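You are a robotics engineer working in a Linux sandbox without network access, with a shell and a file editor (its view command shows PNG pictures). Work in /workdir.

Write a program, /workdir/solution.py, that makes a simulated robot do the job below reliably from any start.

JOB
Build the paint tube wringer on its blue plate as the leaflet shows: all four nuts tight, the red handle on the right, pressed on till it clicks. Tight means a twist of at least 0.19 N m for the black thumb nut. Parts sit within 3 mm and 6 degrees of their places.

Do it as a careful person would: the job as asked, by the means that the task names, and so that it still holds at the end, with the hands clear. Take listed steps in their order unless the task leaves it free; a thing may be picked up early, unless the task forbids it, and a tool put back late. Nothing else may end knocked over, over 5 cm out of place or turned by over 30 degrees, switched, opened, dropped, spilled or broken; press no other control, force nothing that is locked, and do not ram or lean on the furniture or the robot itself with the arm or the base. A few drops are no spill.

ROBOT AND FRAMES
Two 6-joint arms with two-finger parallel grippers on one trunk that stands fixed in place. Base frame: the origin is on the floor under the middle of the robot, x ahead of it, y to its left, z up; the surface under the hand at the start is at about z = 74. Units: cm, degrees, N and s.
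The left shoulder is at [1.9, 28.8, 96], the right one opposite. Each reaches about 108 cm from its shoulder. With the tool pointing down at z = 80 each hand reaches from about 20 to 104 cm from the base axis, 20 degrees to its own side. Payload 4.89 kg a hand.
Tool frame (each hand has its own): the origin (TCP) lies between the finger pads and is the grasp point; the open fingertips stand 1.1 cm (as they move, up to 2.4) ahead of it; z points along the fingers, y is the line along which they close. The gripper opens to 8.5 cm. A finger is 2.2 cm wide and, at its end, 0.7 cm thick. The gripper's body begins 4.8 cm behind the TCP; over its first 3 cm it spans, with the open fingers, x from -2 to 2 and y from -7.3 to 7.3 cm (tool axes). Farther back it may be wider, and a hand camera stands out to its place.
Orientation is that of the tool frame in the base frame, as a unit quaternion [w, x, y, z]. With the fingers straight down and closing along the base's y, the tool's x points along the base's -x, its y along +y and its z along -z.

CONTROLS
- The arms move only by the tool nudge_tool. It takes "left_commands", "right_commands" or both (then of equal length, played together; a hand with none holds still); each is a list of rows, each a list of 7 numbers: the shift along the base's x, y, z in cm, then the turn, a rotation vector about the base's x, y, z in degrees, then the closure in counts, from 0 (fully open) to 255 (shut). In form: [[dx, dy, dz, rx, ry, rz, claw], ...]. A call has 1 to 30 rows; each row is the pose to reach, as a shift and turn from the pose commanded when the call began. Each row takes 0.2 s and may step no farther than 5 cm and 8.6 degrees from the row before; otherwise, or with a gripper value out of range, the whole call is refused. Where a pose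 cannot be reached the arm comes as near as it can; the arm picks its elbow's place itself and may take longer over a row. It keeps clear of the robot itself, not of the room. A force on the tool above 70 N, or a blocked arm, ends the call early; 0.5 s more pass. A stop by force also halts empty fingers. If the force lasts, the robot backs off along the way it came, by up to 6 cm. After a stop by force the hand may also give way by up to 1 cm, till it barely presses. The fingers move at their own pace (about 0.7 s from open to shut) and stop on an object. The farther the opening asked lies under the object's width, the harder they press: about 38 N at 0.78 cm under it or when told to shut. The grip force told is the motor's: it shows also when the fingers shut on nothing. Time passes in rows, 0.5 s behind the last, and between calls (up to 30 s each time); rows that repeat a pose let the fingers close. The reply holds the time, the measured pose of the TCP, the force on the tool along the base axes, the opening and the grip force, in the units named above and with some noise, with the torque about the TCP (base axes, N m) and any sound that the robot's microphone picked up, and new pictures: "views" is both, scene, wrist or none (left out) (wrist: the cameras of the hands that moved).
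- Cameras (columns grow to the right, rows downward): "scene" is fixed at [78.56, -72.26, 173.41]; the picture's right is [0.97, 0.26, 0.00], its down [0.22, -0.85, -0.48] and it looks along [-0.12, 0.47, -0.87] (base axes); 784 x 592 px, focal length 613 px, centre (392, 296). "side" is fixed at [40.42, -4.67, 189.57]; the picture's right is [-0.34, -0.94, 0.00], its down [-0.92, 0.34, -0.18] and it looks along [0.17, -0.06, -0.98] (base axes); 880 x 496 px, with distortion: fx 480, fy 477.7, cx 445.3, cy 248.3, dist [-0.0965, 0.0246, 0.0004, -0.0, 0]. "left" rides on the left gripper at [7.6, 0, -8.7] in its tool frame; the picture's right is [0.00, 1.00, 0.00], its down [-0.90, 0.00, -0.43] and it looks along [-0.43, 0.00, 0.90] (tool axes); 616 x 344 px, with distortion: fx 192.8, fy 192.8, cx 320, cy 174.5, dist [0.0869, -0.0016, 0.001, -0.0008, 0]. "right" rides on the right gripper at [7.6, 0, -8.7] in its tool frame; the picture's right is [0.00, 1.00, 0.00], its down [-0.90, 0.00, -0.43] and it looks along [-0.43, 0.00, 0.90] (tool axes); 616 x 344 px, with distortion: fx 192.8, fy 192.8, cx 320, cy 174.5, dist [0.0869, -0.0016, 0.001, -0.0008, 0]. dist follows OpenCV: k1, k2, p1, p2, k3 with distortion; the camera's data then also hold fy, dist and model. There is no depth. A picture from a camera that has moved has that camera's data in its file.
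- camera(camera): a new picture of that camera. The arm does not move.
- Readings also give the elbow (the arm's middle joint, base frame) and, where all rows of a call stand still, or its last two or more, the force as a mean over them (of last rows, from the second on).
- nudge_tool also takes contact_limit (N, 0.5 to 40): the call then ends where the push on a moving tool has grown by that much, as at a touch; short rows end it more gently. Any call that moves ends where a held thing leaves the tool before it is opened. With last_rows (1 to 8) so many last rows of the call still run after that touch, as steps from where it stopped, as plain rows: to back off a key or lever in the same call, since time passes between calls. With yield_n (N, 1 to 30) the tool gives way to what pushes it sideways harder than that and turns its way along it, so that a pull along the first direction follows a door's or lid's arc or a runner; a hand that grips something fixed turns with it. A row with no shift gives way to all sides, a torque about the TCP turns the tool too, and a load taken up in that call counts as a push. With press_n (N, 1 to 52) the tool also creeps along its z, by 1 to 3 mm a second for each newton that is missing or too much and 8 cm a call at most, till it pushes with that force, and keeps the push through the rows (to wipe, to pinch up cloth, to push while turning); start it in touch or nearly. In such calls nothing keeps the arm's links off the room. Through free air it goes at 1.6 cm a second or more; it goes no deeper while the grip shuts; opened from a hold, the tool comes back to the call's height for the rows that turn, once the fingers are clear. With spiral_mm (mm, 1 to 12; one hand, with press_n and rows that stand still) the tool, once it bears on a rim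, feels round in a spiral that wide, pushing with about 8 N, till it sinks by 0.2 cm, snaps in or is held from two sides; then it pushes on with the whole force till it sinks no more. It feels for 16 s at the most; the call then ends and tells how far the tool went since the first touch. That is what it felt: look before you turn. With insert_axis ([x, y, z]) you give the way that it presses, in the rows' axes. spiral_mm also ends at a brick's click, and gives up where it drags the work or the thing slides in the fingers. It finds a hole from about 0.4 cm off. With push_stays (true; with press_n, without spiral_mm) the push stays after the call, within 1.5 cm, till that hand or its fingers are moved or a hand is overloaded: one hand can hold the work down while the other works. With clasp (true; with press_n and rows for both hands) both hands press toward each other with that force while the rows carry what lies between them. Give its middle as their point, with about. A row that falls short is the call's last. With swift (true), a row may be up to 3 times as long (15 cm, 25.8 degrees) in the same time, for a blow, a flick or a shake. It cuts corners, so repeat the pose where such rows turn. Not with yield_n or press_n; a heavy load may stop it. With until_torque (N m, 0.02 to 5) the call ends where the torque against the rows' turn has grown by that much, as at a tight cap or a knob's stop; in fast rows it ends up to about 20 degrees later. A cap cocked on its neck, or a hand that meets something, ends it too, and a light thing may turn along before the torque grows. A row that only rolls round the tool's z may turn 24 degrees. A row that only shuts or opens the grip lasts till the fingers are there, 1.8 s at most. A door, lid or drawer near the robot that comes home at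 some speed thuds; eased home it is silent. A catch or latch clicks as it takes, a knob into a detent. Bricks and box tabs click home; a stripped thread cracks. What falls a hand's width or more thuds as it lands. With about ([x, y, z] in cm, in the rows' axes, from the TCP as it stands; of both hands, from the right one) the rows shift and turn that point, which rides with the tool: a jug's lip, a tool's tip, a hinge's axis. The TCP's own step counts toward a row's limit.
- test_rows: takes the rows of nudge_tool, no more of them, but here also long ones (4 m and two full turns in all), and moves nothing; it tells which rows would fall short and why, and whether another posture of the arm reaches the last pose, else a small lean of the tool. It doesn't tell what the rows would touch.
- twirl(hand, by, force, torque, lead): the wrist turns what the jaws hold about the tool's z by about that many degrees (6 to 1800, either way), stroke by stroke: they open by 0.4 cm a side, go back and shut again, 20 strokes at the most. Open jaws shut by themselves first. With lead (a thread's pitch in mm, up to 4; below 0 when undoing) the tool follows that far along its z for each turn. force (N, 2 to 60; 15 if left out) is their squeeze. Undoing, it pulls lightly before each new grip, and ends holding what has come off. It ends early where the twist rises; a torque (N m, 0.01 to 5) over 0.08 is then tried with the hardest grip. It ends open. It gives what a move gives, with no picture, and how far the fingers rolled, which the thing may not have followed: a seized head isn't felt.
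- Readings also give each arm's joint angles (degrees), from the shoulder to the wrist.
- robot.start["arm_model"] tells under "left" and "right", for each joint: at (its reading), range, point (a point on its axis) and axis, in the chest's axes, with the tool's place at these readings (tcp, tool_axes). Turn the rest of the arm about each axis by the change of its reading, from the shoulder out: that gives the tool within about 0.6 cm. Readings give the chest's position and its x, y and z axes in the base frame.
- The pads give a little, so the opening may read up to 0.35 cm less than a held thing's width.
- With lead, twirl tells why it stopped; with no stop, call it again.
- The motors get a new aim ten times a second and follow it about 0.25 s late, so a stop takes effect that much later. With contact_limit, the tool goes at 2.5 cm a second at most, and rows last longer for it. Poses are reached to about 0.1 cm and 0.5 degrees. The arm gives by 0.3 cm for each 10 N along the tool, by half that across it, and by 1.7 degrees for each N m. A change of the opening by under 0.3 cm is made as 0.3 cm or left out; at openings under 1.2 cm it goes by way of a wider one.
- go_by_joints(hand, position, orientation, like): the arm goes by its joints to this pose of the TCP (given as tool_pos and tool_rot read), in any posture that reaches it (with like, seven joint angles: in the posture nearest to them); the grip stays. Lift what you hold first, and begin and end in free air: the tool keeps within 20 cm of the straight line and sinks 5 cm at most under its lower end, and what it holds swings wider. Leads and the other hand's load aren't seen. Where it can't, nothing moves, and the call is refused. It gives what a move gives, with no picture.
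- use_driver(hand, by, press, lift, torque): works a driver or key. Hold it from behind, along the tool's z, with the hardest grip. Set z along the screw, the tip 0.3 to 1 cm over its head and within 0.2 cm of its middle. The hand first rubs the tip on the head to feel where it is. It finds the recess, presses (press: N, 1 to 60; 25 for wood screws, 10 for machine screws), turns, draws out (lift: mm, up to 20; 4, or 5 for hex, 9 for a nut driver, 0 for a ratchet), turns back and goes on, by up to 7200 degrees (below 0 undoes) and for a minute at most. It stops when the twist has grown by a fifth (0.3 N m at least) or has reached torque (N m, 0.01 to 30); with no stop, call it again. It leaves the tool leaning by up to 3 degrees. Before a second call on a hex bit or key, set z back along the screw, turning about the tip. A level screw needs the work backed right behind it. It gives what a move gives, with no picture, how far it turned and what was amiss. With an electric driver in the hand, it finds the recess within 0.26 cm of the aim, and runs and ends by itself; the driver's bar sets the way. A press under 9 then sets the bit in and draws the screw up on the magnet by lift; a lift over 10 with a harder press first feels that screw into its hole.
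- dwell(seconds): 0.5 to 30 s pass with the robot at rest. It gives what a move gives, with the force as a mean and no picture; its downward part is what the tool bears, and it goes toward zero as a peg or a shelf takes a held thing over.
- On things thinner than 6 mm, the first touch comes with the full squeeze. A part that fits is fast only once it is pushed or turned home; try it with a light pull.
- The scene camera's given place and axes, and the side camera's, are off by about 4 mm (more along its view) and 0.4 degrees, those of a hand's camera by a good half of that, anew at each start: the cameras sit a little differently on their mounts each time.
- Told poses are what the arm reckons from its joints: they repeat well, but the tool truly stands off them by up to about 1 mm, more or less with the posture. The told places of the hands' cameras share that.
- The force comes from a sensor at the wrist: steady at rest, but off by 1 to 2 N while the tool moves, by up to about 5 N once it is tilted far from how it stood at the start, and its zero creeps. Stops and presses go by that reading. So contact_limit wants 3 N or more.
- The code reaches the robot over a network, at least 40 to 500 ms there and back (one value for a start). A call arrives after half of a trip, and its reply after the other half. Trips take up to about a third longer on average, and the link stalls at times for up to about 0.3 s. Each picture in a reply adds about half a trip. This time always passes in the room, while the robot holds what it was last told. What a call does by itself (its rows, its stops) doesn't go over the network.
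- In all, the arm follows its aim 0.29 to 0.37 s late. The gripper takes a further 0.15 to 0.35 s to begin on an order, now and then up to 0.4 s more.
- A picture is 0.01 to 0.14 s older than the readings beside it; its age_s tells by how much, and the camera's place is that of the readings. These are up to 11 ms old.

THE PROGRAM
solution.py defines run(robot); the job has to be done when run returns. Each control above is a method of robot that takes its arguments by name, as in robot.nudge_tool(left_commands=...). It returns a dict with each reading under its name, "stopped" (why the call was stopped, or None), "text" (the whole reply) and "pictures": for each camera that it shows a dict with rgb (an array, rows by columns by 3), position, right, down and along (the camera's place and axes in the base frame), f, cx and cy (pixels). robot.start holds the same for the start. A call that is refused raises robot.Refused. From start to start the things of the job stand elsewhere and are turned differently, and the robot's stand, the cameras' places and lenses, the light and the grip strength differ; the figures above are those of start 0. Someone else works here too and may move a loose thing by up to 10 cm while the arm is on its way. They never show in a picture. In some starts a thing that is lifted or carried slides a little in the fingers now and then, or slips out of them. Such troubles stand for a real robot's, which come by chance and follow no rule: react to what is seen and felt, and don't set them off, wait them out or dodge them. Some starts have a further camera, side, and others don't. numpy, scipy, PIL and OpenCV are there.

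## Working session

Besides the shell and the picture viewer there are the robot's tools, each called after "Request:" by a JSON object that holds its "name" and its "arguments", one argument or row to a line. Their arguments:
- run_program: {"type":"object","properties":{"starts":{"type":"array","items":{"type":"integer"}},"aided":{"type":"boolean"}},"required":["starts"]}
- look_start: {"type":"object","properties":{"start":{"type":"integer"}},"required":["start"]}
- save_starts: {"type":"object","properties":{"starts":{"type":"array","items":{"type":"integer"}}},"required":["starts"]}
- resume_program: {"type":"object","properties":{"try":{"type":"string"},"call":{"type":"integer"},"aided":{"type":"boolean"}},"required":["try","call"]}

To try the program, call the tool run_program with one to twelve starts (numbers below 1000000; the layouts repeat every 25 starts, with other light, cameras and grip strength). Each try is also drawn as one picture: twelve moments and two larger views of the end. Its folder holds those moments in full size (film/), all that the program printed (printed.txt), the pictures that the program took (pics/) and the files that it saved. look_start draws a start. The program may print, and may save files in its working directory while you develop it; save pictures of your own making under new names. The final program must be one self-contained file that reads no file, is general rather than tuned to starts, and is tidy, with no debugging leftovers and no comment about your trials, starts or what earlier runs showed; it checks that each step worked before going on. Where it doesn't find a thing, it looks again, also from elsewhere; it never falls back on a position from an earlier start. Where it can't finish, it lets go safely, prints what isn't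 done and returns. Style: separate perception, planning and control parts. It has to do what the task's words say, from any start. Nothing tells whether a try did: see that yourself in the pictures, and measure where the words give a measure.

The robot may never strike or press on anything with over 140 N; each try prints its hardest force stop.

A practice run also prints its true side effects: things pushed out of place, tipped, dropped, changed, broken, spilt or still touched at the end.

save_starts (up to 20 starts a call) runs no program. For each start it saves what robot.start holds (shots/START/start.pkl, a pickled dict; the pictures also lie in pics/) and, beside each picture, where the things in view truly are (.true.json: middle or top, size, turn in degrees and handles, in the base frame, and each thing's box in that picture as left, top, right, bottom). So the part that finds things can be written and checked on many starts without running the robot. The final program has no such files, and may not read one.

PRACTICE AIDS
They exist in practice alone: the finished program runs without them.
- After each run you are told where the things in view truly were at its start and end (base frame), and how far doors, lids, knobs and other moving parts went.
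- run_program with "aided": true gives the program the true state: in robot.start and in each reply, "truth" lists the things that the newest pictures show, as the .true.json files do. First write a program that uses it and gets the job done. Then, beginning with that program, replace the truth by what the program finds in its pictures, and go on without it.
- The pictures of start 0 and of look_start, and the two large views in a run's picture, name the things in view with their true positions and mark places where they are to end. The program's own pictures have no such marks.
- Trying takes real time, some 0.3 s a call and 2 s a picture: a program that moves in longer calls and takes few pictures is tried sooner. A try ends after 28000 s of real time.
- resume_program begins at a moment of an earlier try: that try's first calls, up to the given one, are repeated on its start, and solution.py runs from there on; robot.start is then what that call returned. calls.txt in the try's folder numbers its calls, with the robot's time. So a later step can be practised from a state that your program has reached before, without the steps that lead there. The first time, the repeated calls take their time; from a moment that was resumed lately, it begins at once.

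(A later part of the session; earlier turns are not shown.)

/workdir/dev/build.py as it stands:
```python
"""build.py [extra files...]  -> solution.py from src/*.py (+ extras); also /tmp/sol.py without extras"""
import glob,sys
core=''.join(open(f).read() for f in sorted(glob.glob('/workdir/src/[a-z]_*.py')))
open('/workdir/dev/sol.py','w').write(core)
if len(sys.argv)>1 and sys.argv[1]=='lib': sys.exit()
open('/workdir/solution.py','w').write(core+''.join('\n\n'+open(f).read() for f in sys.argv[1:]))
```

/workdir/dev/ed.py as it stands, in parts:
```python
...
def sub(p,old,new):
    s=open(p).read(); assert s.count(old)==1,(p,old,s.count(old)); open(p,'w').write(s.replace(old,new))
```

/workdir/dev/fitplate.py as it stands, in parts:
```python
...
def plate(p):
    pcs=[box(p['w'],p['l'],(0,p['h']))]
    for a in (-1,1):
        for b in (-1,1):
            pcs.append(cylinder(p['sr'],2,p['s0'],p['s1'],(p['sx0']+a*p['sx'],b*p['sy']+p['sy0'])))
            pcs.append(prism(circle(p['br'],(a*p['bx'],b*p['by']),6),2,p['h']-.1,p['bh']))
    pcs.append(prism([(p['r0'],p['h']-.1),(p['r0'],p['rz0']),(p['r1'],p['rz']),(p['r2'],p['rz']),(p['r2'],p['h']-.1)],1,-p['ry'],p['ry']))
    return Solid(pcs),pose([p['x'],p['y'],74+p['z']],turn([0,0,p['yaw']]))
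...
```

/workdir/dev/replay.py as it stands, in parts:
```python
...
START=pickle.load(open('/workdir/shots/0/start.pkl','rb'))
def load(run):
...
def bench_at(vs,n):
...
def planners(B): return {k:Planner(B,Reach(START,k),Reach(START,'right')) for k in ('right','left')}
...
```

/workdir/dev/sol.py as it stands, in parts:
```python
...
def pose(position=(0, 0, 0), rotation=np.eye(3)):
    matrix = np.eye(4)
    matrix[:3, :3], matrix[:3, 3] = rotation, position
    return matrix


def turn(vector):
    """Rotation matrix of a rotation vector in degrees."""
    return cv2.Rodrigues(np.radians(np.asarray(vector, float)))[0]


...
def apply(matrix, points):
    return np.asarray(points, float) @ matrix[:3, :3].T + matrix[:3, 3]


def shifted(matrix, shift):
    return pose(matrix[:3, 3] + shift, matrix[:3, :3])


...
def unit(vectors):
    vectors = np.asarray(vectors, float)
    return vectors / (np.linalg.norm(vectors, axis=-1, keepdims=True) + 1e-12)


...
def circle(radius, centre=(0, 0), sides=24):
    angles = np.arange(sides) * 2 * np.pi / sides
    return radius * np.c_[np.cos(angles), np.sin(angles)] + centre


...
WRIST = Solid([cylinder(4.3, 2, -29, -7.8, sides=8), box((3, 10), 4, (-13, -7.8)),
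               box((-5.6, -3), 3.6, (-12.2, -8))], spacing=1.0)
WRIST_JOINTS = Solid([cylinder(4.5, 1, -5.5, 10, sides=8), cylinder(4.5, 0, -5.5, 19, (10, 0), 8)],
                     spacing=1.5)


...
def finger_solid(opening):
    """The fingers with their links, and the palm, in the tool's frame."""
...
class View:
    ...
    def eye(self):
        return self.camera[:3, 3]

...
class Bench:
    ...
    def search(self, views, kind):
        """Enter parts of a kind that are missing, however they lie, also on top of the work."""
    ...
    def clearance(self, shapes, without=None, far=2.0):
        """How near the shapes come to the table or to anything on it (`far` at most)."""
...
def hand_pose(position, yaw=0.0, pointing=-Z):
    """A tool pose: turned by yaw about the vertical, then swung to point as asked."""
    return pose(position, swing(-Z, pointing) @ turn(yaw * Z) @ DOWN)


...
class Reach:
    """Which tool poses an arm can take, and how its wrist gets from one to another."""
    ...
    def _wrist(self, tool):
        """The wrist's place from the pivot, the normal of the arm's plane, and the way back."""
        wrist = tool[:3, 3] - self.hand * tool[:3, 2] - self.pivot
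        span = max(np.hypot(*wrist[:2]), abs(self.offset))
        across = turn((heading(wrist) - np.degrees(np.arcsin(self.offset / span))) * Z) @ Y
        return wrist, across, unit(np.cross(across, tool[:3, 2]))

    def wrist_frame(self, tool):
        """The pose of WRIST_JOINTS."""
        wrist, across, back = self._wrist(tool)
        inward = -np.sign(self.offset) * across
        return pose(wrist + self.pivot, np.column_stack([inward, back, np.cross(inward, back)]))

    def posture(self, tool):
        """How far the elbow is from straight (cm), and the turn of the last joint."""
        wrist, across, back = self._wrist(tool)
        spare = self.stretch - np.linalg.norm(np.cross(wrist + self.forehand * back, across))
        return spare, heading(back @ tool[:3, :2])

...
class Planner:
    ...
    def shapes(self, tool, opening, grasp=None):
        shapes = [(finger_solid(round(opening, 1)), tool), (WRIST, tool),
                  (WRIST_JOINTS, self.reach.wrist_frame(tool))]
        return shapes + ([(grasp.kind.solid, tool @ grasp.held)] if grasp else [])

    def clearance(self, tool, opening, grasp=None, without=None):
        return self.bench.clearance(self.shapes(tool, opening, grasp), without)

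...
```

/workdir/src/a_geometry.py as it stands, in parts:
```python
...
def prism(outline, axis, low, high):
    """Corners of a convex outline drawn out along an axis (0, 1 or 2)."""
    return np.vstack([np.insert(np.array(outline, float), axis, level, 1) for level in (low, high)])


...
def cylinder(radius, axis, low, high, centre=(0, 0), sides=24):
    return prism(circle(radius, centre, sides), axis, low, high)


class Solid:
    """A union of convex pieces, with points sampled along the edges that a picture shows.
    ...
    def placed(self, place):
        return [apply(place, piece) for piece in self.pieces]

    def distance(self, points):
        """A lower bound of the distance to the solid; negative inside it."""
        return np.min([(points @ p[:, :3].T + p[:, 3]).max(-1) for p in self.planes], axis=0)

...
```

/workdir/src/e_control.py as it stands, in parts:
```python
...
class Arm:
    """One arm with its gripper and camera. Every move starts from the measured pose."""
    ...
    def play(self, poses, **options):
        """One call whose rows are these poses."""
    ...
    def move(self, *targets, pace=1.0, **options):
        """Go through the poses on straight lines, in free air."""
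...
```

```bash
cd /workdir; python dev/build.py lib; cat > dev/t_lean.py <<'E'
from replay import *
import re
np.set_printoptions(precision=1,suppress=True,linewidth=200)
cases=[('019_start108',189),('020_start111',82),('021_start126',143),('024_start132',1016),('024_start133',99),('024_start133',110),('024_start133',122),('024_start136',192)]
cache={}
for run,n in cases:
    vs=cache.setdefault(run,None) or load(run); cache[run]=vs
    v=[v for v in vs if v.n<=n][-1]
    line=[l for l in open(f'/workdir/runs/{run}/trace.txt') if l.startswith(f'#{n} ')][0]
    p=np.array(re.search(r'\[([^\]]*)\]',line).group(1).split(),float)
    tool=pose(p,v.tool[:3,:3])
    B=bench_at(vs,n); P=planners(B)['right']; R=P.reach
    F=R.wrist_frame(tool)
    w=F[:3,3]; w1=apply(F,np.array([0,10.,0])); fe=apply(F,np.array([12.7,10.,0]))
    print(run,n,'tool',p,'z',tool[:3,2],'plate',B.plate.position)
    print('   wrist',w,'w1',w1,'forearm end',fe,'inward',F[:3,0],'spare',R.posture(tool)[0], 'clr',[round(B.clearance([s]),2) for s in P.shapes(tool,3)], 'low', apply(F,WRIST_JOINTS.corners)[:,2].min())
    if run.endswith('133') and n==99 or not run.endswith('133'):
        for t in v.truth:
            if not re.search('cheek|block|spacer|roller|bridge|thumb',t['name']): print('        ',t['name'],np.array(t['centre']),t.get('size'))
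    pickle.dump(tool,open(f'/tmp/lean_{run}_{n}.pkl','wb'))
E
cd dev; OMP_NUM_THREADS=1 timeout 500 python -u t_lean.py
```

```text
Traceback (most recent call last):
  File "/workdir/dev/t_lean.py", line 7, in <module>
    vs=cache.setdefault(run,None) or load(run); cache[run]=vs
                                     ~~~~^^^^^
  File "/workdir/dev/replay.py", line 7, in load
    f=glob.glob(f'/workdir/runs/{run}*/views.pkl')[0] if '/' not in run else run
      ~~~~~~~~~~~~~~~~~~~~~~~~~~~~~~~~~~~~~~~~~~~~^^^
IndexError: list index out of range
```

```bash
cd /workdir; ls runs/019_start108 runs/020_start111 runs/021_start126 runs/024_start13[236]; df -h /workdir | tail -1
```

```text
runs/019_start108:
calls.txt
film.png
printed.txt
solution.py
trace.txt

runs/020_start111:
calls.txt
film.png
printed.txt
solution.py
trace.txt

runs/021_start126:
calls.txt
film.png
printed.txt
solution.py
trace.txt

runs/024_start132:
calls.txt
film
film.png
pics
printed.txt
solution.py
trace.txt
views.pkl

runs/024_start133:
calls.txt
film
film.png
pics
printed.txt
solution.py
trace.txt
views.pkl

runs/024_start136:
calls.txt
film
film.png
pics
printed.txt
solution.py
trace.txt
views.pkl
/dev/vda        252G  4.6G   77G   6% /
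```

```bash
cd /workdir/dev; sed -i "s/^cases=.*/cases=[('024_start132',1016),('024_start133',99),('024_start133',110),('024_start133',122),('024_start136',192)]/" t_lean.py; OMP_NUM_THREADS=1 timeout 500 python -u t_lean.py; grep -n "^\(99\|110\|122\)\b\|^ *\(99\|110\|122\)[ :.]" ../runs/024_start133/calls.txt | cut -c1-300; ls ../runs/024_start133/pics | head
```

```text
024_start132 1016 tool [ 75.5 -45.1  76.8] z [ 0.8  0.2 -0.5] plate [ 77.5 -24.   74.1]
   wrist [ 55.3 -50.6  88.8] w1 [ 49.8 -48.   80.9] forearm end [ 44.4 -59.5  80.9] inward [-0.4 -0.9 -0. ] spare 36.891183520150825 clr [np.float64(0.25), np.float64(0.62), 2.0] low 76.39422404424204
024_start133 99 tool [72.9 10.4 77. ] z [ 0.5  0.5 -0.7] plate [ 67.5 -19.   74. ]
   wrist [60.5 -1.3 94.2] w1 [53.9 -4.5 87.3] forearm end [ 59.3 -15.9  87.3] inward [ 0.4 -0.9 -0. ] spare 21.700030846851526 clr [np.float64(-0.4), np.float64(1.33), 2.0] low 82.82664394226626
024_start133 110 tool [74.1 10.9 76.4] z [ 0.5  0.4 -0.8] plate [ 67.5 -19.   74. ]
   wrist [62.6  0.4 94.9] w1 [55.6 -3.  88.7] forearm end [ 61.2 -14.4  88.7] inward [ 0.4 -0.9 -0. ] spare 19.55166216167833 clr [np.float64(-0.74), 2.0, np.float64(1.67)] low 84.20463618527735
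024_start133 122 tool [73.1 13.4 76.9] z [ 0.5  0.5 -0.7] plate [ 67.5 -19.   74. ]
   wrist [60.6  1.7 94. ] w1 [54.2 -1.6 87. ] forearm end [ 60.1 -12.9  87. ] inward [ 0.5 -0.9 -0. ] spare 19.613442437284313 clr [np.float64(0.07), np.float64(1.47), np.float64(1.35)] low 82.54055858957736
024_start136 192 tool [66.5  0.5 80.3] z [ 0.4  0.8 -0.5] plate [ 67.5 -19.   74.1]
   wrist [ 56.  -17.7  92.4] w1 [ 49.6 -19.   84.8] forearm end [ 52.3 -31.4  84.8] inward [ 0.2 -1.  -0. ] spare 32.93125797719731 clr [2.0, 2.0, 2.0] low 80.30521861146508
99:99 243.9 s nudge_tool
110:110 275.9 s nudge_tool
122:122 306.2 s nudge_tool
000_left.json
000_left.png
000_right.json
000_right.png
000_scene.json
000_scene.png
000_side.json
000_side.png
002_left.json
002_left.png
```

```bash
cd /workdir; python - <<'E'
import cv2,numpy as np,json
ims=[]
marks={'024_start133':[(59.3,-15.9,87.3),(53.9,-4.5,87.3),(60.5,-1.3,94.2)],'024_start136':[(52.3,-31.4,84.8),(49.6,-19,84.8),(56,-17.7,92.4)],'024_start132':[(44.4,-59.5,80.9),(49.8,-48,80.9),(55.3,-50.6,88.8)]}
for r,ps in marks.items():
    im=cv2.imread(f'runs/{r}/pics/000_scene.png'); j=json.load(open(f'runs/{r}/pics/000_scene.json'))
    def pr(p):
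        d=np.array(p)-j['position']; z=d@j['along']; return int(j['cx']+j['f']*(d@j['right'])/z),int(j['cy']+j['f']*(d@j['down'])/z)
    for p in ps:
        cv2.circle(im,pr(p),3,(0,0,255),-1); cv2.line(im,pr(p),pr((p[0],p[1],74)),(255,0,255),1)
    ims.append(im)
ims.append(cv2.imread('shots/1/pics/000_scene.png') if cv2.imread('shots/1/pics/000_scene.png') is not None else ims[0]*0)
cv2.imwrite('/tmp/l.png',np.vstack([np.hstack(ims[:2]),np.hstack(ims[2:])]))
E
```

```text
(no output)
```

View /tmp/l.png

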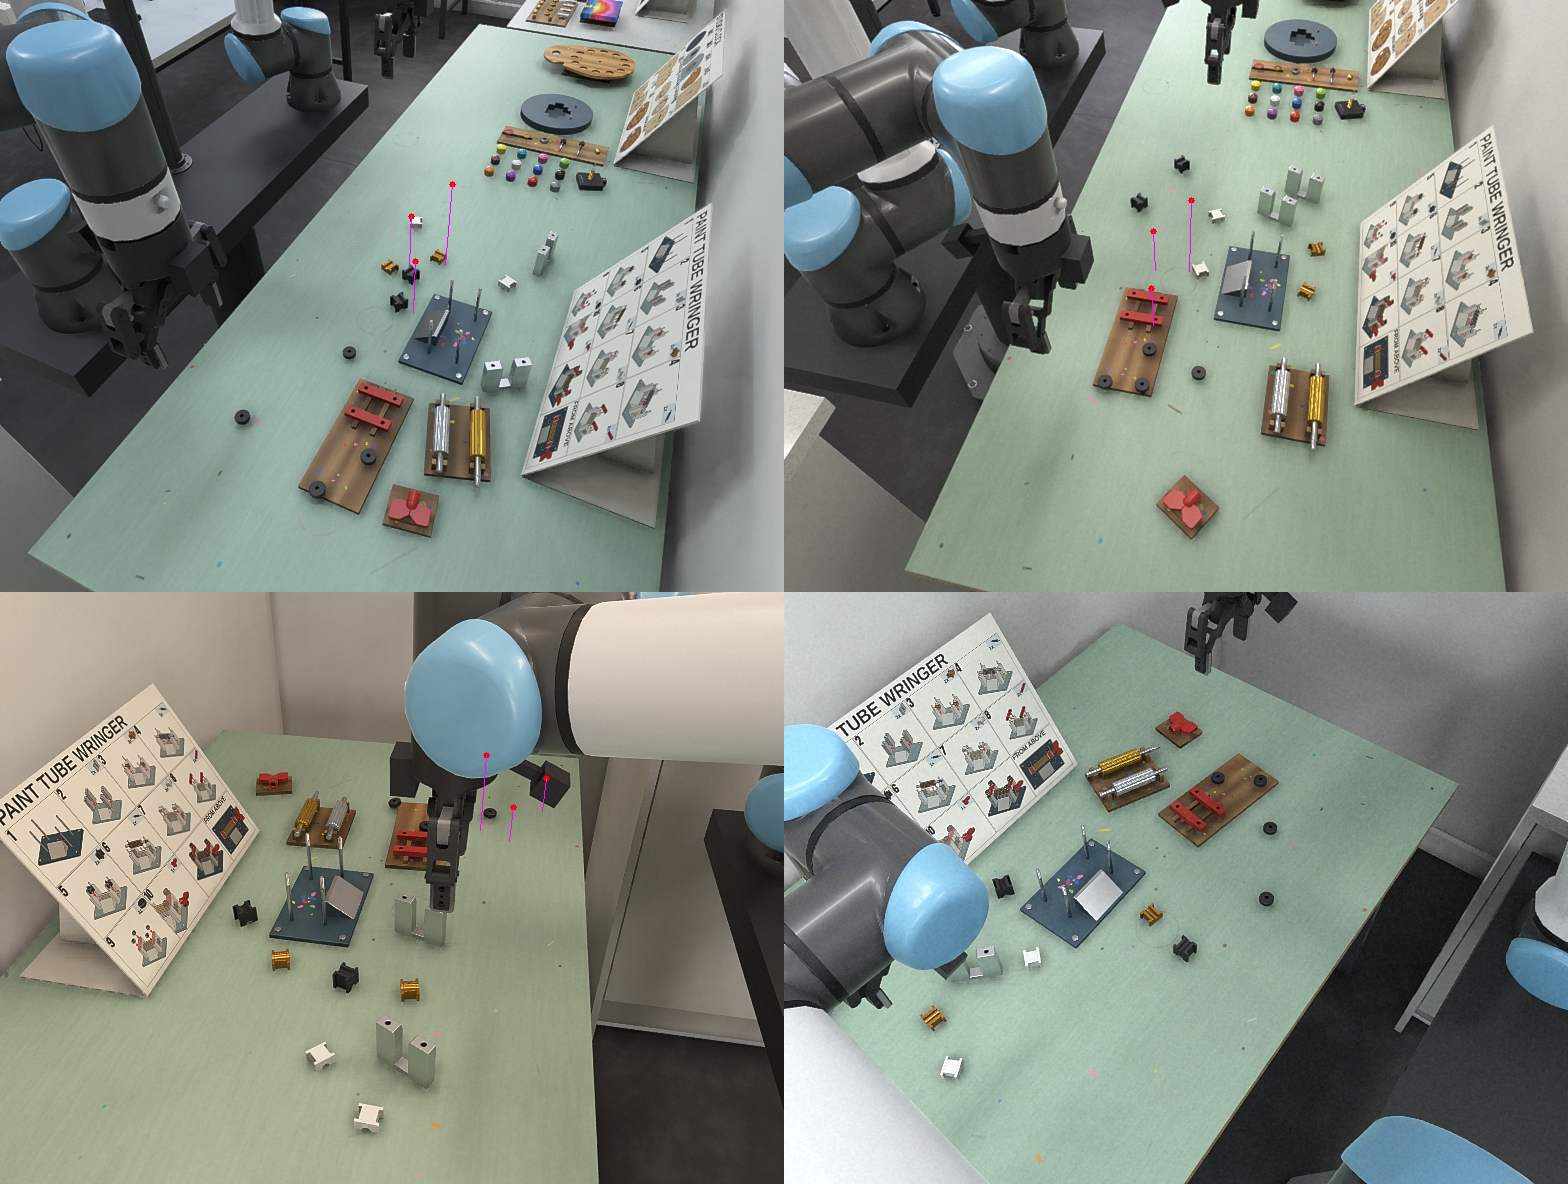

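```bash
cd /workdir; cp solution.py /tmp/solution_024.py; cat > solution.py <<'E'
import numpy as np, cv2
def run(robot):
    s=robot.start
    for k in ('right_tool_pos','right_tool_rot','right_joint angles','right_elbow','chest position'): print(k,s.get(k))
    print(s['text'][:900])
    for c in ('scene','side','left'):
        try:
            r=robot.camera(camera=c); cv2.imwrite(f'my_{c}.png',r['pictures'][c]['rgb'][...,::-1])
        except Exception as e: print(c,e)
E
```

```text
(no output)
```

Request:
{"name": "resume_program", "arguments": {
  "try": "024_start133",
  "call": 99,
  "aided": true
}}

```text
start 133: the program ran to its end; ended at 245 s after 3 calls; force stops 0; side effects: none; picture: runs/025_start133/film.png
truly, at the start (base frame, cm): wringer cheek middle [79.8, -25.1, 77.1], turned -58.0 degrees; bronze bearing block middle [58.6, 0.2, 74.7], turned -12.0 degrees; black spacer block middle [55.6, -7.5, 75.2], turned 70.0 degrees; white bearing block middle [74.0, -1.6, 74.7], turned 66.0 degrees; red bridge bar middle [62.0, -36.5, 76.1], turned -90.0 degrees; wringer cheek middle [79.2, 7.3, 77.1], turned 172.0 degrees; bronze bearing block middle [50.5, -6.6, 74.7], turned 67.0 degrees; black spacer block middle [56.3, -15.4, 75.2], turned -39.0 degrees; white bearing block middle [50.0, 9.0, 74.7], turned 112.0 degrees; red bridge bar middle [62.0, -41.3, 76.1], turned -90.0 degrees; silver roller middle [73.5, -39.1, 76.7], turned 172.0 degrees; gold roller middle [79.1, -38.2, 76.7], turned 152.0 degrees; black thumb nut middle [52.9, -29.9, 74.6], turned -154.0 degrees; black thumb nut middle [64.8, -47.0, 75.4], turned -90.0 degrees; black thumb nut middle [42.9, -48.6, 74.6], turned 128.0 degrees; black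 thumb nut middle [60.2, -54.6, 75.4], turned 70.0 degrees
truly, at the end (base frame, cm): wringer cheek middle [68.5, -13.7, 77.9], turned 90.0 degrees; bronze bearing block middle [58.6, 0.2, 74.7], turned -12.0 degrees; black spacer block middle [55.6, -7.5, 75.2], turned 70.0 degrees; white bearing block middle [74.0, -1.6, 74.7], turned 66.0 degrees; red bridge bar middle [62.0, -36.5, 76.1], turned -90.0 degrees; wringer cheek middle [76.2, 12.9, 74.8], turned -163.0 degrees; bronze bearing block middle [50.5, -6.6, 74.7], turned 67.0 degrees; black spacer block middle [56.3, -15.4, 75.2], turned -39.0 degrees; white bearing block middle [50.0, 9.0, 74.7], turned 112.0 degrees; red bridge bar middle [62.0, -41.3, 76.1], turned -90.0 degrees; silver roller middle [73.5, -39.1, 76.7], turned 172.0 degrees; gold roller middle [79.1, -38.2, 76.7], turned 152.0 degrees; black thumb nut middle [52.9, -29.9, 74.6], turned -154.0 degrees; black thumb nut middle [64.8, -47.0, 75.4], turned -90.0 degrees; black thumb nut middle [42.9, -48.6, 74.6], turned 128.0 degrees; black thumb nut middle [60.2, -54.6, 75.4], turned 70.0 degrees
right_tool_pos [72.88, 10.37, 76.98]
right_tool_rot [0.358, -0.336, 0.859, 0.141]
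right_joint angles [25.5, 57.8, 0.0, 85.7, 187.5, 77.8, -12.3]
right_elbow [38.2, -25.89, 118.6]
chest position [0.0, 0.0, 95.99]
time: 243.9
left_tool_pos: [45.01, 47.93, 112.01]
left_tool_rot: [0.001, 0.003, 1.0, 0.0]
left_ft_force: [0.4, 0.9, 1.2]
left_ft_torque: [-0.12, 0.05, -0.01]
left_opening: 8.53
left_grasp_force: 0.1
left_joint angles: [-28.5, -16.6, 0.0, 107.3, 90.8, 90.0, -28.8]
left_elbow: [-4.31, 35.6, 136.68]
right_tool_pos: [72.88, 10.37, 76.98]
right_tool_rot: [0.358, -0.336, 0.859, 0.141]
right_ft_force: [1.2, 0.6, 0.7]
right_ft_torque: [-0.07, 0.19, 0.04]
right_opening: 8.53
right_grasp_force: 0.0
right_joint angles: [25.5, 57.8, 0.0, 85.7, 187.5, 77.8, -12.3]
right_elbow: [38.2, -25.89, 118.6]
right joints allow a turn about the tool's z of: [180.0, -160.0]
the right forearm leant on something, up to 75 N
chest position: [0.0, 0.0, 95.99]
chest axes: [[1.0, 0.0001, 0.0], [-0.0001, 1.0, 0.0], [0.0, 0.0, 1.0]]
hardest press of base, trunk or arm so far: 74 N
stops so far: 1
stopped in row 8 (right
```

```bash
cd /workdir; cat runs/025_start133/printed.txt | tail -8 | cut -c1-300; ls runs/025_start133; python - <<'E'
import pickle,numpy as np
from scipy.spatial.transform import Rotation as R
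np.set_printoptions(precision=2,suppress=True)
s=pickle.load(open('shots/0/start.pkl','rb'))
m=s['arm_model']['right']
q=np.array([25.5, 57.8, 0.0, 85.7, 187.5, 77.8, -12.3])-m['at']
T=np.eye(4)
for i in range(7):
    p=np.array(m['point'][i]);a=np.array(m['axis'][i])
    print(i,T[:3,:3]@p+T[:3,3]+[0,0,96],T[:3,:3]@a)
    r=R.from_rotvec(a*np.radians(q[i])).as_matrix(); M=np.eye(4);M[:3,:3]=r;M[:3,3]=p-r@p; T=T@M
print(T[:3,:3]@m['tcp']+T[:3,3]+[0,0,96])
E
```

```text
right_elbow: [38.2, -25.89, 118.6]
right joints allow a turn about the tool's z of: [180.0, -160.0]
the right forearm leant on something, up to 75 N
chest position: [0.0, 0.0, 95.99]
chest axes: [[1.0, 0.0001, 0.0], [-0.0001, 1.0, 0.0], [0.0, 0.0, 1.0]]
hardest press of base, trunk or arm so far: 74 N
stops so far: 1
stopped in row 8 (right
calls.txt
film
film.png
my_left.png
my_scene.png
my_side.png
pics
printed.txt
solution.py
0 [  6. -42.  96.] [0. 0. 1.]
1 [  0.06 -29.55  96.  ] [-0.43  0.9   0.  ]
2 [  0.06 -29.55  96.  ] [0. 0. 0.]
3 [ 38.16 -25.88 118.65] [-0.43  0.9   0.  ]
4 [ 59.21 -15.84  87.14] [ 0.43 -0.9  -0.  ]
5 [53.74 -4.38 87.13] [-0.65 -0.31 -0.69]
6 [65.45  3.55 87.04] [ 0.52  0.48 -0.7 ]
[72.86 10.41 77.06]
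```

View /workdir/runs/025_start133/film.png

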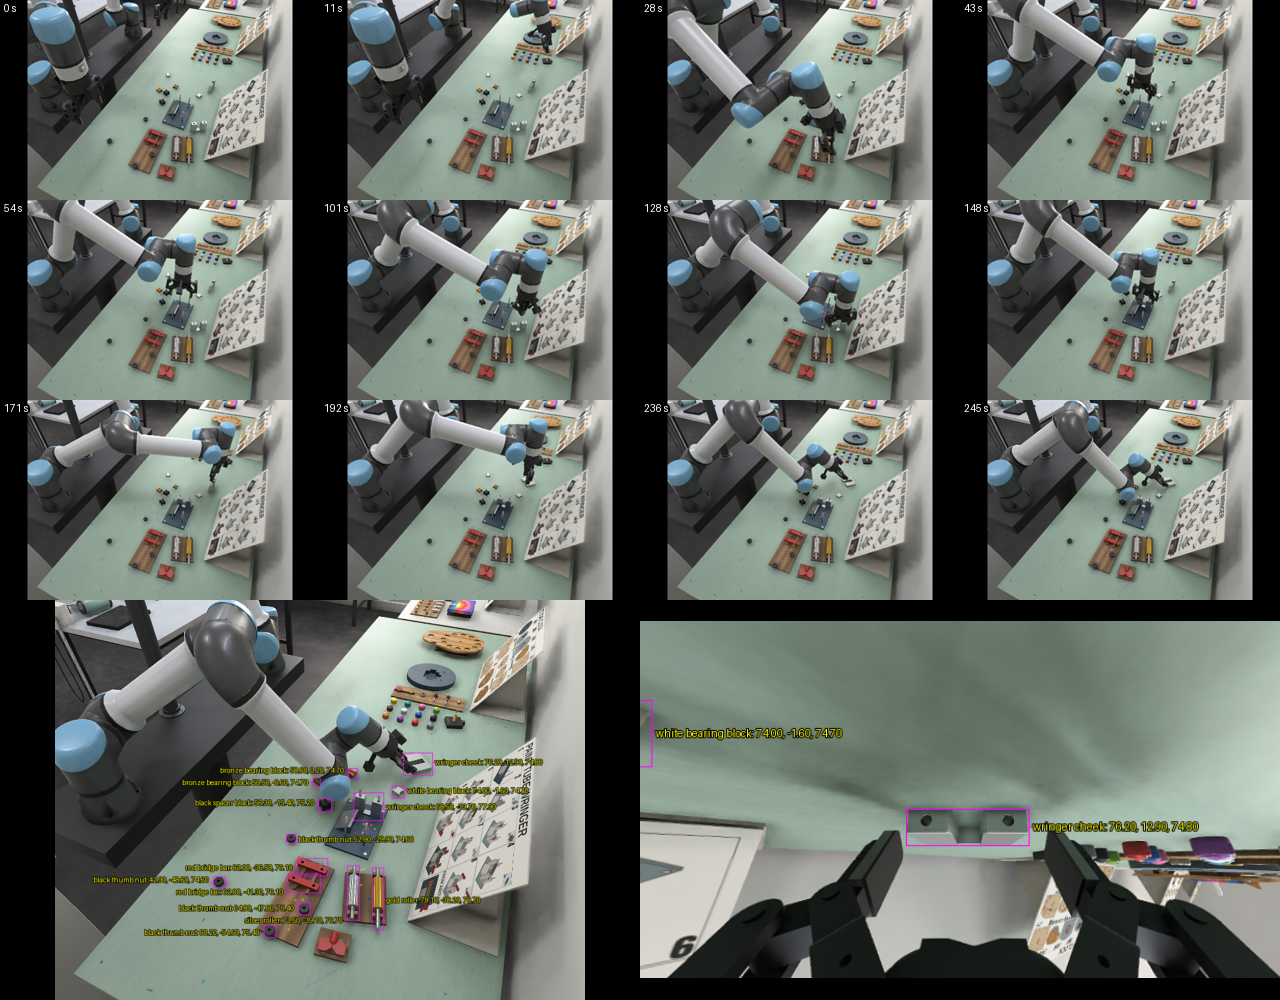

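```bash
cd /workdir; cat > dev/x_arm.py <<'E'
def run(robot):
    np.set_printoptions(precision=2, suppress=True, linewidth=200)
    arm = Arm(robot, "left"); R = arm.reach
    def tool_for(x, z, slant):
        t = hand_pose((0, 0, 0), 0, turn(-slant * Y) @ -Z)
        for _ in range(5):
            F = R.wrist_frame(t)
            t = shifted(t, np.array([x, 42, z]) - apply(F, np.array([12.7, 10, 0])))
        return t
    arm.move(hand_pose((65, 29, 112)))
    for x, slant in ((50, 80), (58, 80), (66, 80), (74, 80), (78, 70), (47, 65)):
        try:
            arm.move(tool_for(x, 92, slant), pace=0.6)
            for z in np.arange(88, 76, -0.25):
                r = arm.play([tool_for(x, z, slant)] * 2)
                if 'leant' in r['text'] or r['stopped']:
                    fe = apply(R.wrist_frame(arm.tool), np.array([12.7, 10, 0]))
                    print(x, slant, 'z', z, 'end', fe, 'elbow', r['left_elbow'], 'dir', unit(fe - r['left_elbow']), [l for l in r['text'].split('\n') if 'leant' in l], r['stopped'], arm.position)
                    break
            arm.move(tool_for(x, 92, slant), pace=0.4)
        except Trouble as t: print(x, slant, t)
E
python dev/build.py dev/x_arm.py
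```

```text
(no output)
```

Request:
{"name": "run_program", "arguments": {
  "starts": [32],
  "aided": true
}}

```text
start 32: the program ran to its end; ended at 267 s after 176 calls; force stops 0; side effects: none; picture: runs/026_start32/film.png
truly, at the start (base frame, cm): wringer cheek middle [61.8, -19.6, 77.1], turned 73.0 degrees; bronze bearing block middle [61.3, -7.6, 74.7], turned 13.0 degrees; black spacer block middle [88.3, -18.5, 75.2], turned 136.0 degrees; white bearing block middle [62.5, 12.9, 74.7], turned -92.0 degrees; red bridge bar middle [65.4, -38.4, 76.1], turned -87.0 degrees; wringer cheek middle [59.8, 4.9, 77.1], turned -118.0 degrees; bronze bearing block middle [80.0, -10.1, 74.7], turned 19.0 degrees; black spacer block middle [70.1, -7.8, 75.2], turned 162.0 degrees; white bearing block middle [70.0, 5.5, 74.7], turned -45.0 degrees; red bridge bar middle [65.6, -43.2, 76.1], turned -87.0 degrees; silver roller middle [80.9, -45.9, 76.7], turned 157.0 degrees; gold roller middle [86.5, -46.5, 76.7], turned 137.0 degrees; black thumb nut middle [59.4, -52.0, 74.6], turned -122.0 degrees; black thumb nut middle [65.1, -47.4, 75.4], turned -164.0 degrees; black thumb nut middle [54.3, -55.4, 74.6], turned 23.0 degrees; black thumb nut middle [72.2, -55.7, 74.8], turned 117.0 degrees
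truly, at the end (base frame, cm): wringer cheek middle [61.8, -19.6, 77.1], turned 73.0 degrees; bronze bearing block middle [61.3, -7.6, 74.7], turned 13.0 degrees; black spacer block middle [88.3, -18.5, 75.2], turned 136.0 degrees; white bearing block middle [62.5, 12.9, 74.7], turned -92.0 degrees; red bridge bar middle [65.4, -38.4, 76.1], turned -87.0 degrees; wringer cheek middle [59.8, 4.9, 77.1], turned -118.0 degrees; bronze bearing block middle [80.0, -10.1, 74.7], turned 19.0 degrees; black spacer block middle [70.1, -7.8, 75.2], turned 162.0 degrees; white bearing block middle [70.0, 5.5, 74.7], turned -45.0 degrees; red bridge bar middle [65.6, -43.2, 76.1], turned -87.0 degrees; silver roller middle [80.9, -45.9, 76.7], turned 157.0 degrees; gold roller middle [86.5, -46.5, 76.7], turned 137.0 degrees; black thumb nut middle [59.4, -52.0, 74.6], turned -122.0 degrees; black thumb nut middle [65.1, -47.4, 75.4], turned -164.0 degrees; black thumb nut middle [54.3, -55.4, 74.6], turned 23.0 degrees; black thumb nut middle [72.2, -55.7, 74.8], turned 117.0 degrees
50 80 z 80.5 end [50.   41.88 80.76] elbow [41.71, 41.78, 118.98] dir [ 0.21  0.   -0.98] ['the left forearm leant on something, up to 45 N'] None [75.71 29.23 86.56]
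58 80 z 80.75 end [57.99 42.02 80.77] elbow [43.01, 41.8, 116.91] dir [ 0.38  0.01 -0.92] ['the left forearm leant on something, up to 5 N'] None [83.74 29.31 86.42]
66 80 z 82.0 end [66.07 41.96 82.01] elbow [44.19, 41.7, 114.62] dir [ 0.56  0.01 -0.83] ['the left forearm leant on something, up to 13 N'] None [91.74 29.38 87.88]
74 80 z 82.5 end [73.97 41.94 82.61] elbow [46.13, 41.69, 110.11] dir [ 0.71  0.01 -0.7 ] ['the left forearm leant on something, up to 10 N'] None [99.65 29.29 88.34]
78 70 z 82.25 end [78.11 41.75 82.37] elbow [47.19, 41.6, 106.38] dir [ 0.79  0.   -0.61] ['the left forearm leant on something, up to 6 N'] None [104.36  29.33  83.44]
47 65 z 80.75 end [47.01 41.96 80.81] elbow [41.42, 41.89, 119.6] dir [ 0.14  0.   -0.99] ['the left forearm leant on something, up to 20 N'] None [73.38 29.48 79.73]
```

View /workdir/runs/026_start32/film.png

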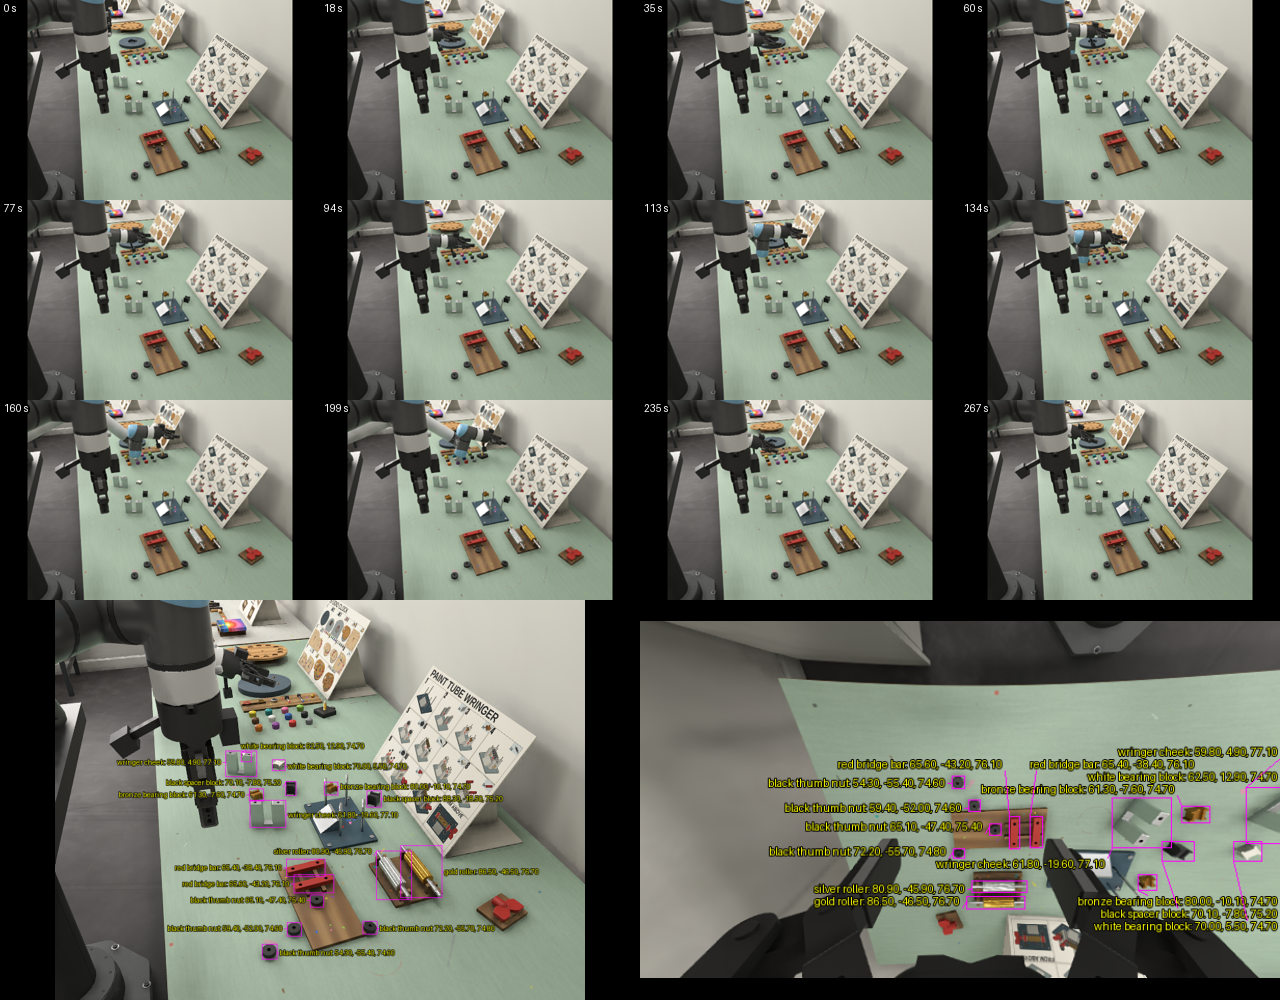

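```bash
cd /workdir; cp -r src dev/src_024; cat src/a_geometry.py; cat dev/ed.py; ls dev
```

```text
"""Builds the paint tube wringer on its blue plate, in the order of its leaflet.

The hands' cameras survey the table, are calibrated on the plate and measure each part by fitting
its model to their pictures. The right hand fits the parts by touch. A part that lies awkwardly is
first laid down handier, one that is moved or slips is looked for again, and each step is checked
before the next begins.

Sections: geometry, the parts, perception, planning, control.
"""

import copy
import itertools
from dataclasses import dataclass, replace
from functools import cached_property, lru_cache

import cv2
import numpy as np
from scipy.spatial import ConvexHull
from scipy.spatial.transform import Rotation


# ======================================================================================
# Geometry (cm, degrees; a pose is a 4 x 4 matrix)
# ======================================================================================

X, Y, Z = np.eye(3)


def pose(position=(0, 0, 0), rotation=np.eye(3)):
    matrix = np.eye(4)
    matrix[:3, :3], matrix[:3, 3] = rotation, position
    return matrix


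def turn(vector):
    """Rotation matrix of a rotation vector in degrees."""
    return cv2.Rodrigues(np.radians(np.asarray(vector, float)))[0]


def turn_vector(rotation):
    return Rotation.from_matrix(rotation).as_rotvec(degrees=True)


def turn_between(a, b):
    cosine = ((a[:3, :3] * b[:3, :3]).sum() - 1) / 2
    return np.degrees(np.arccos(np.clip(cosine, -1, 1)))


def swing(start, end):
    """The least rotation that takes one direction to another."""
    return turn(unit(np.cross(start, end)) * angle_between(start, end))


def inverse(matrix):
    return pose(-matrix[:3, :3].T @ matrix[:3, 3], matrix[:3, :3].T)


def apply(matrix, points):
    return np.asarray(points, float) @ matrix[:3, :3].T + matrix[:3, 3]


def shifted(matrix, shift):
    return pose(matrix[:3, 3] + shift, matrix[:3, :3])


def nudged(matrix, step):
    """The pose shifted by step[:3] and turned about its own origin by step[3:]."""
    return pose(matrix[:3, 3] + step[:3], turn(step[3:]) @ matrix[:3, :3])


def unit(vectors):
    vectors = np.asarray(vectors, float)
    return vectors / (np.linalg.norm(vectors, axis=-1, keepdims=True) + 1e-12)


def angle_between(a, b):
    return np.degrees(np.arccos(np.clip(unit(a) @ unit(b), -1, 1)))


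def heading(direction):
    return np.degrees(np.arctan2(direction[1], direction[0]))


def wrapped(angle, period=360):
    return (angle + period / 2) % period - period / 2


def outermost(points, direction):
    """The middle of those points that lie farthest in a direction."""
    return points[points @ direction > (points @ direction).max() - 0.1].mean(0)


def box(x, y, z):
    """Corners of a box; a number stands for a range centred on zero."""
    ranges = [(-r / 2, r / 2) if np.isscalar(r) else r for r in (x, y, z)]
    return np.array(list(itertools.product(*ranges)), float)


def prism(outline, axis, low, high):
    """Corners of a convex outline drawn out along an axis (0, 1 or 2)."""
    return np.vstack([np.insert(np.array(outline, float), axis, level, 1) for level in (low, high)])


def circle(radius, centre=(0, 0), sides=24):
    angles = np.arange(sides) * 2 * np.pi / sides
    return radius * np.c_[np.cos(angles), np.sin(angles)] + centre


def spokes_round(axis):
    """Unit vectors all round an axis."""
    first = unit(np.cross(axis, (0.3, 0.5, 0.7)))
    return circle(1, sides=20) @ np.array([first, np.cross(axis, first)])


def cylinder(radius, axis, low, high, centre=(0, 0), sides=24):
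    return prism(circle(radius, centre, sides), axis, low, high)


class Solid:
    """A union of convex pieces, with points sampled along the edges that a picture shows.

    holes are (centre, normal, radius) of circles that lie in the solid's faces.
    """

    SHARP = np.cos(np.radians(35))

    def __init__(self, pieces, holes=(), spacing=0.14):
        self.pieces = [np.asarray(piece, float) for piece in pieces]
        self.holes = [(np.array(c, float), np.array(n, float), r) for c, n, r in holes]
        self.spacing = spacing
        self.hulls = [ConvexHull(piece) for piece in self.pieces]
        self.planes = [np.unique(hull.equations.round(7), axis=0) for hull in self.hulls]
        self.corners = np.vstack(self.pieces)
        self.radius = np.linalg.norm(self.corners, axis=1).max()

    @cached_property
    def edges(self):
        """Rows of point, tangent, the normals of the two faces, and whether it is sharp."""
        samples = np.vstack([self._edge_samples(hull) for hull in self.hulls])
        samples = samples[self._is_real_edge(samples)]
        return np.vstack([samples] + [self._hole_samples(*hole) for hole in self.holes])

    @cached_property
    def probes(self):
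        """Points on the corners and edges, thinned out, to test for collisions with."""
        points = np.vstack([self.corners, self.edges[:, :3]])
        return points[np.unique(np.round(points / 0.3), axis=0, return_index=True)[1]]

    def _edge_samples(self, hull):
        samples = []
        for face, neighbours in enumerate(hull.neighbors):
            for corner, other in enumerate(neighbours):
                left, right = hull.equations[[face, other], :3]
                if other < face or left @ right > 0.9999:
                    continue
                a, b = hull.points[np.delete(hull.simplices[face], corner)]
                count = max(1, round(np.linalg.norm(b - a) / self.spacing))
                for share in (np.arange(count) + 0.5) / count:
                    samples.append([*(a + share * (b - a)), *unit(b - a), *left, *right,
                                    left @ right < self.SHARP])
        return np.array(samples)

    def _is_real_edge(self, samples):
        """False where an edge is buried in another piece or runs through a flat face."""
        angles = (np.arange(24) + 0.5) * np.pi / 12
        u, v = samples[:, 6:9], np.cross(samples[:, 3:6], samples[:, 6:9])
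        ring = samples[:, None, :3] + 0.01 * (
            np.cos(angles)[:, None] * u[:, None] + np.sin(angles)[:, None] * v[:, None])
        filled = (self.distance(ring) < 0).sum(1)
        return np.where(samples[:, 12] > 0, (abs(filled - 12) > 1) & (filled < 22), filled <= 12)

    @staticmethod
    def _hole_samples(centre, normal, radius):
        spokes = spokes_round(normal)
        normals = np.tile(normal, (len(spokes), 1))
        return np.c_[centre + radius * spokes, np.cross(normal, spokes), normals, normals,
                     np.ones(len(spokes))]

    def placed(self, place):
        return [apply(place, piece) for piece in self.pieces]

    def distance(self, points):
        """A lower bound of the distance to the solid; negative inside it."""
        return np.min([(points @ p[:, :3].T + p[:, 3]).max(-1) for p in self.planes], axis=0)

    def gap(self, points, far):
        """The least distance of any of the points, or `far` if none is nearer."""
        low, high = self.corners.min(0) - far, self.corners.max(0) + far
        near = points[((points > low) & (points < high)).all(1)]
        return min(far, self.distance(near).min()) if len(near) else far

    def hides(self, points, eye):
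        """Which of the points the solid hides from the eye (all in the solid's frame)."""
        hidden = np.zeros(len(points), bool)
        for planes in self.planes:
            start = points @ planes[:, :3].T + planes[:, 3] + 0.012
            slope = (eye - points) @ planes[:, :3].T
            crossing = -start / np.where(abs(slope) < 1e-9, 1e-9, slope)
            enter = np.where(slope <= -1e-9, crossing, 0).max(1)
            leave = np.where(slope > -1e-9, crossing, 1).min(1)
            hidden |= np.maximum(enter, 0) < np.minimum(leave, 1)
        return hidden

    def visible_edges(self, eye):
        """Points and tangents of the edge samples that are seen from the eye."""
        points, tangents, left, right, sharp = np.split(self.edges, (3, 6, 9, 12), axis=1)
        sight = unit(eye - points)
        left, right = (sight * left).sum(1), (sight * right).sum(1)
        facing = np.where(sharp[:, 0] > 0, np.maximum(left, right) > 0.03, left * right < 0)
        index = np.flatnonzero(facing)
        index = index[~self.hides(points[index], eye)]
        return points[index], tangents[index]
B,P,D,C='/workdir/src/b_parts.py','/workdir/src/c_perception.py','/workdir/src/d_planning.py','/workdir/src/e_control.py'
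def sub(p,old,new):
    s=open(p).read(); assert s.count(old)==1,(p,old,s.count(old)); open(p,'w').write(s.replace(old,new))
build.py
cam.py
ctl.py
ed.py
exp1.py
exp2.py
fit2.py
fit3.py
fit4.py
fit5.py
fitplate.py
lint.py
log.py
mkresume.py
mont.py
replay.py
sab.py
slides.py
slips.py
sol.py
src_014
src_018
src_020
src_021
src_024
t_close.py
t_floor.py
t_lean.py
t_plan.py
t_survey.py
t_tumble.py
tools.py
tr.sh
track.py
vis0.py
x_arm.py
x_torque.py
x_torque2.py
```

```bash
cd /workdir/dev; python - <<'E'
from ed import *
A='/workdir/src/a_geometry.py'
sub(A,'''    return prism(circle(radius, centre, sides), axis, low, high)
''','''    return prism(circle(radius, centre, sides), axis, low, high)


def capsule(radius, start, end):
    """Corners of a rod with round ends."""
    ball = np.vstack([np.insert(circle(np.cos(angle), sides=12), 2, np.sin(angle), 1)
                      for angle in np.radians(range(-75, 76, 30))])
    return np.vstack([1.06 * radius * ball + centre for centre in (start, end)])
''')
sub(B,'''WRIST_JOINTS = Solid([cylinder(4.5, 1, -5.5, 10, sides=8), cylinder(4.5, 0, -5.5, 19, (10, 0), 8)],
                     spacing=1.5)
''','''WRIST_JOINTS = Solid([capsule(6.9, 0 * X, 10 * Y), capsule(6.9, 10 * Y, (12.7, 10, 0))], spacing=4)
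FOREARM = Solid([capsule(6.9, 12.7 * X, (12.7, 25, 0))], spacing=4)
''')
sub(D,'''    def wrist_frame(self, tool):
        """The pose of WRIST_JOINTS."""
        wrist, across, back = self._wrist(tool)
        inward = -np.sign(self.offset) * across
        return pose(wrist + self.pivot, np.column_stack([inward, back, np.cross(inward, back)]))
''','''    def links(self, tool):
        """The solids of the wrist's joints and of the forearm, with their poses."""
        wrist, across, back = self._wrist(tool)
        joint, sideways = wrist + self.forehand * back, -np.sign(self.offset) * across
        homeward = (joint @ across) * across - joint
        bend = np.degrees(np.arccos(min(np.linalg.norm(homeward) / self.stretch, 1)))
        to_elbow = turn(bend * across) @ unit(homeward)
        return [(solid, pose(self.pivot + point,
                             np.column_stack([sideways, along, np.cross(sideways, along)])))
                for solid, point, along in ((WRIST_JOINTS, wrist, back), (FOREARM, joint, to_elbow))]
''')
sub(D,'''        shapes = [(finger_solid(round(opening, 1)), tool), (WRIST, tool),
                  (WRIST_JOINTS, self.reach.wrist_frame(tool))]
''','''        shapes = [(finger_solid(round(opening, 1)), tool), (WRIST, tool), *self.reach.links(tool)]
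''')
E
cd ..; python dev/build.py lib; cd dev; cat > /tmp/v.py <<'E'
import sys; sys.path.insert(0,'/workdir/dev')
from replay import *
import json
print(len(WRIST_JOINTS.probes),len(FOREARM.probes),[len(p) for p in WRIST_JOINTS.planes], FOREARM.distance(np.array([12.7,0,0])), len(finger_solid(3).probes), len(WRIST.probes))
R=Reach(START,'right')
w,*xyz=[0.358, -0.336, 0.859, 0.141]
tool=pose([72.88, 10.37, 76.98],Rotation.from_quat([*xyz,w]).as_matrix())
ims=[]
for c in ('scene','side'):
    im=cv2.imread(f'/workdir/runs/025_start133/my_{c}.png'); j=json.load(open(f'/workdir/runs/024_start133/pics/000_{c}.json'))
    k=2; im=cv2.resize(im,None,fx=k,fy=k,interpolation=cv2.INTER_CUBIC)
    def pr(p):
        d=np.array(p)-j['position']; z=d@j['along']; return (k*np.c_[j['cx']+j['f']*(d@j['right'])/z,j['cy']+j['f']*(d@j['down'])/z]).astype(np.int32)
    for s,pl in R.links(tool)+[(WRIST,tool)]:
        for pc in s.placed(pl): cv2.polylines(im,[cv2.convexHull(pr(pc))],True,(0,0,255))
    x,y=pr([[56,-8,90]])[0]; ims.append(cv2.copyMakeBorder(im,400,400,400,400,0)[y+100:y+700,x+50:x+750])
cv2.imwrite('/tmp/l.png',np.hstack(ims))
print(apply(R.links(tool)[1][1],[12.7,39.2,0]))
L=Reach(START,'left'); t=pose([75.71,29.23,86.56],hand_pose((0,0,0),0,turn(-80*Y)@-Z)[:3,:3]); print(apply(L.links(t)[1][1],[[12.7,0,0],[12.7,39.2,0]]))
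E
python /tmp/v.py
```

```text
458 358 [72, 72] -6.8240543 724 305
[ 37.125 -26.407 117.696]
[[ 49.968  41.905  80.908]
 [ 39.346  41.76  118.641]]
```

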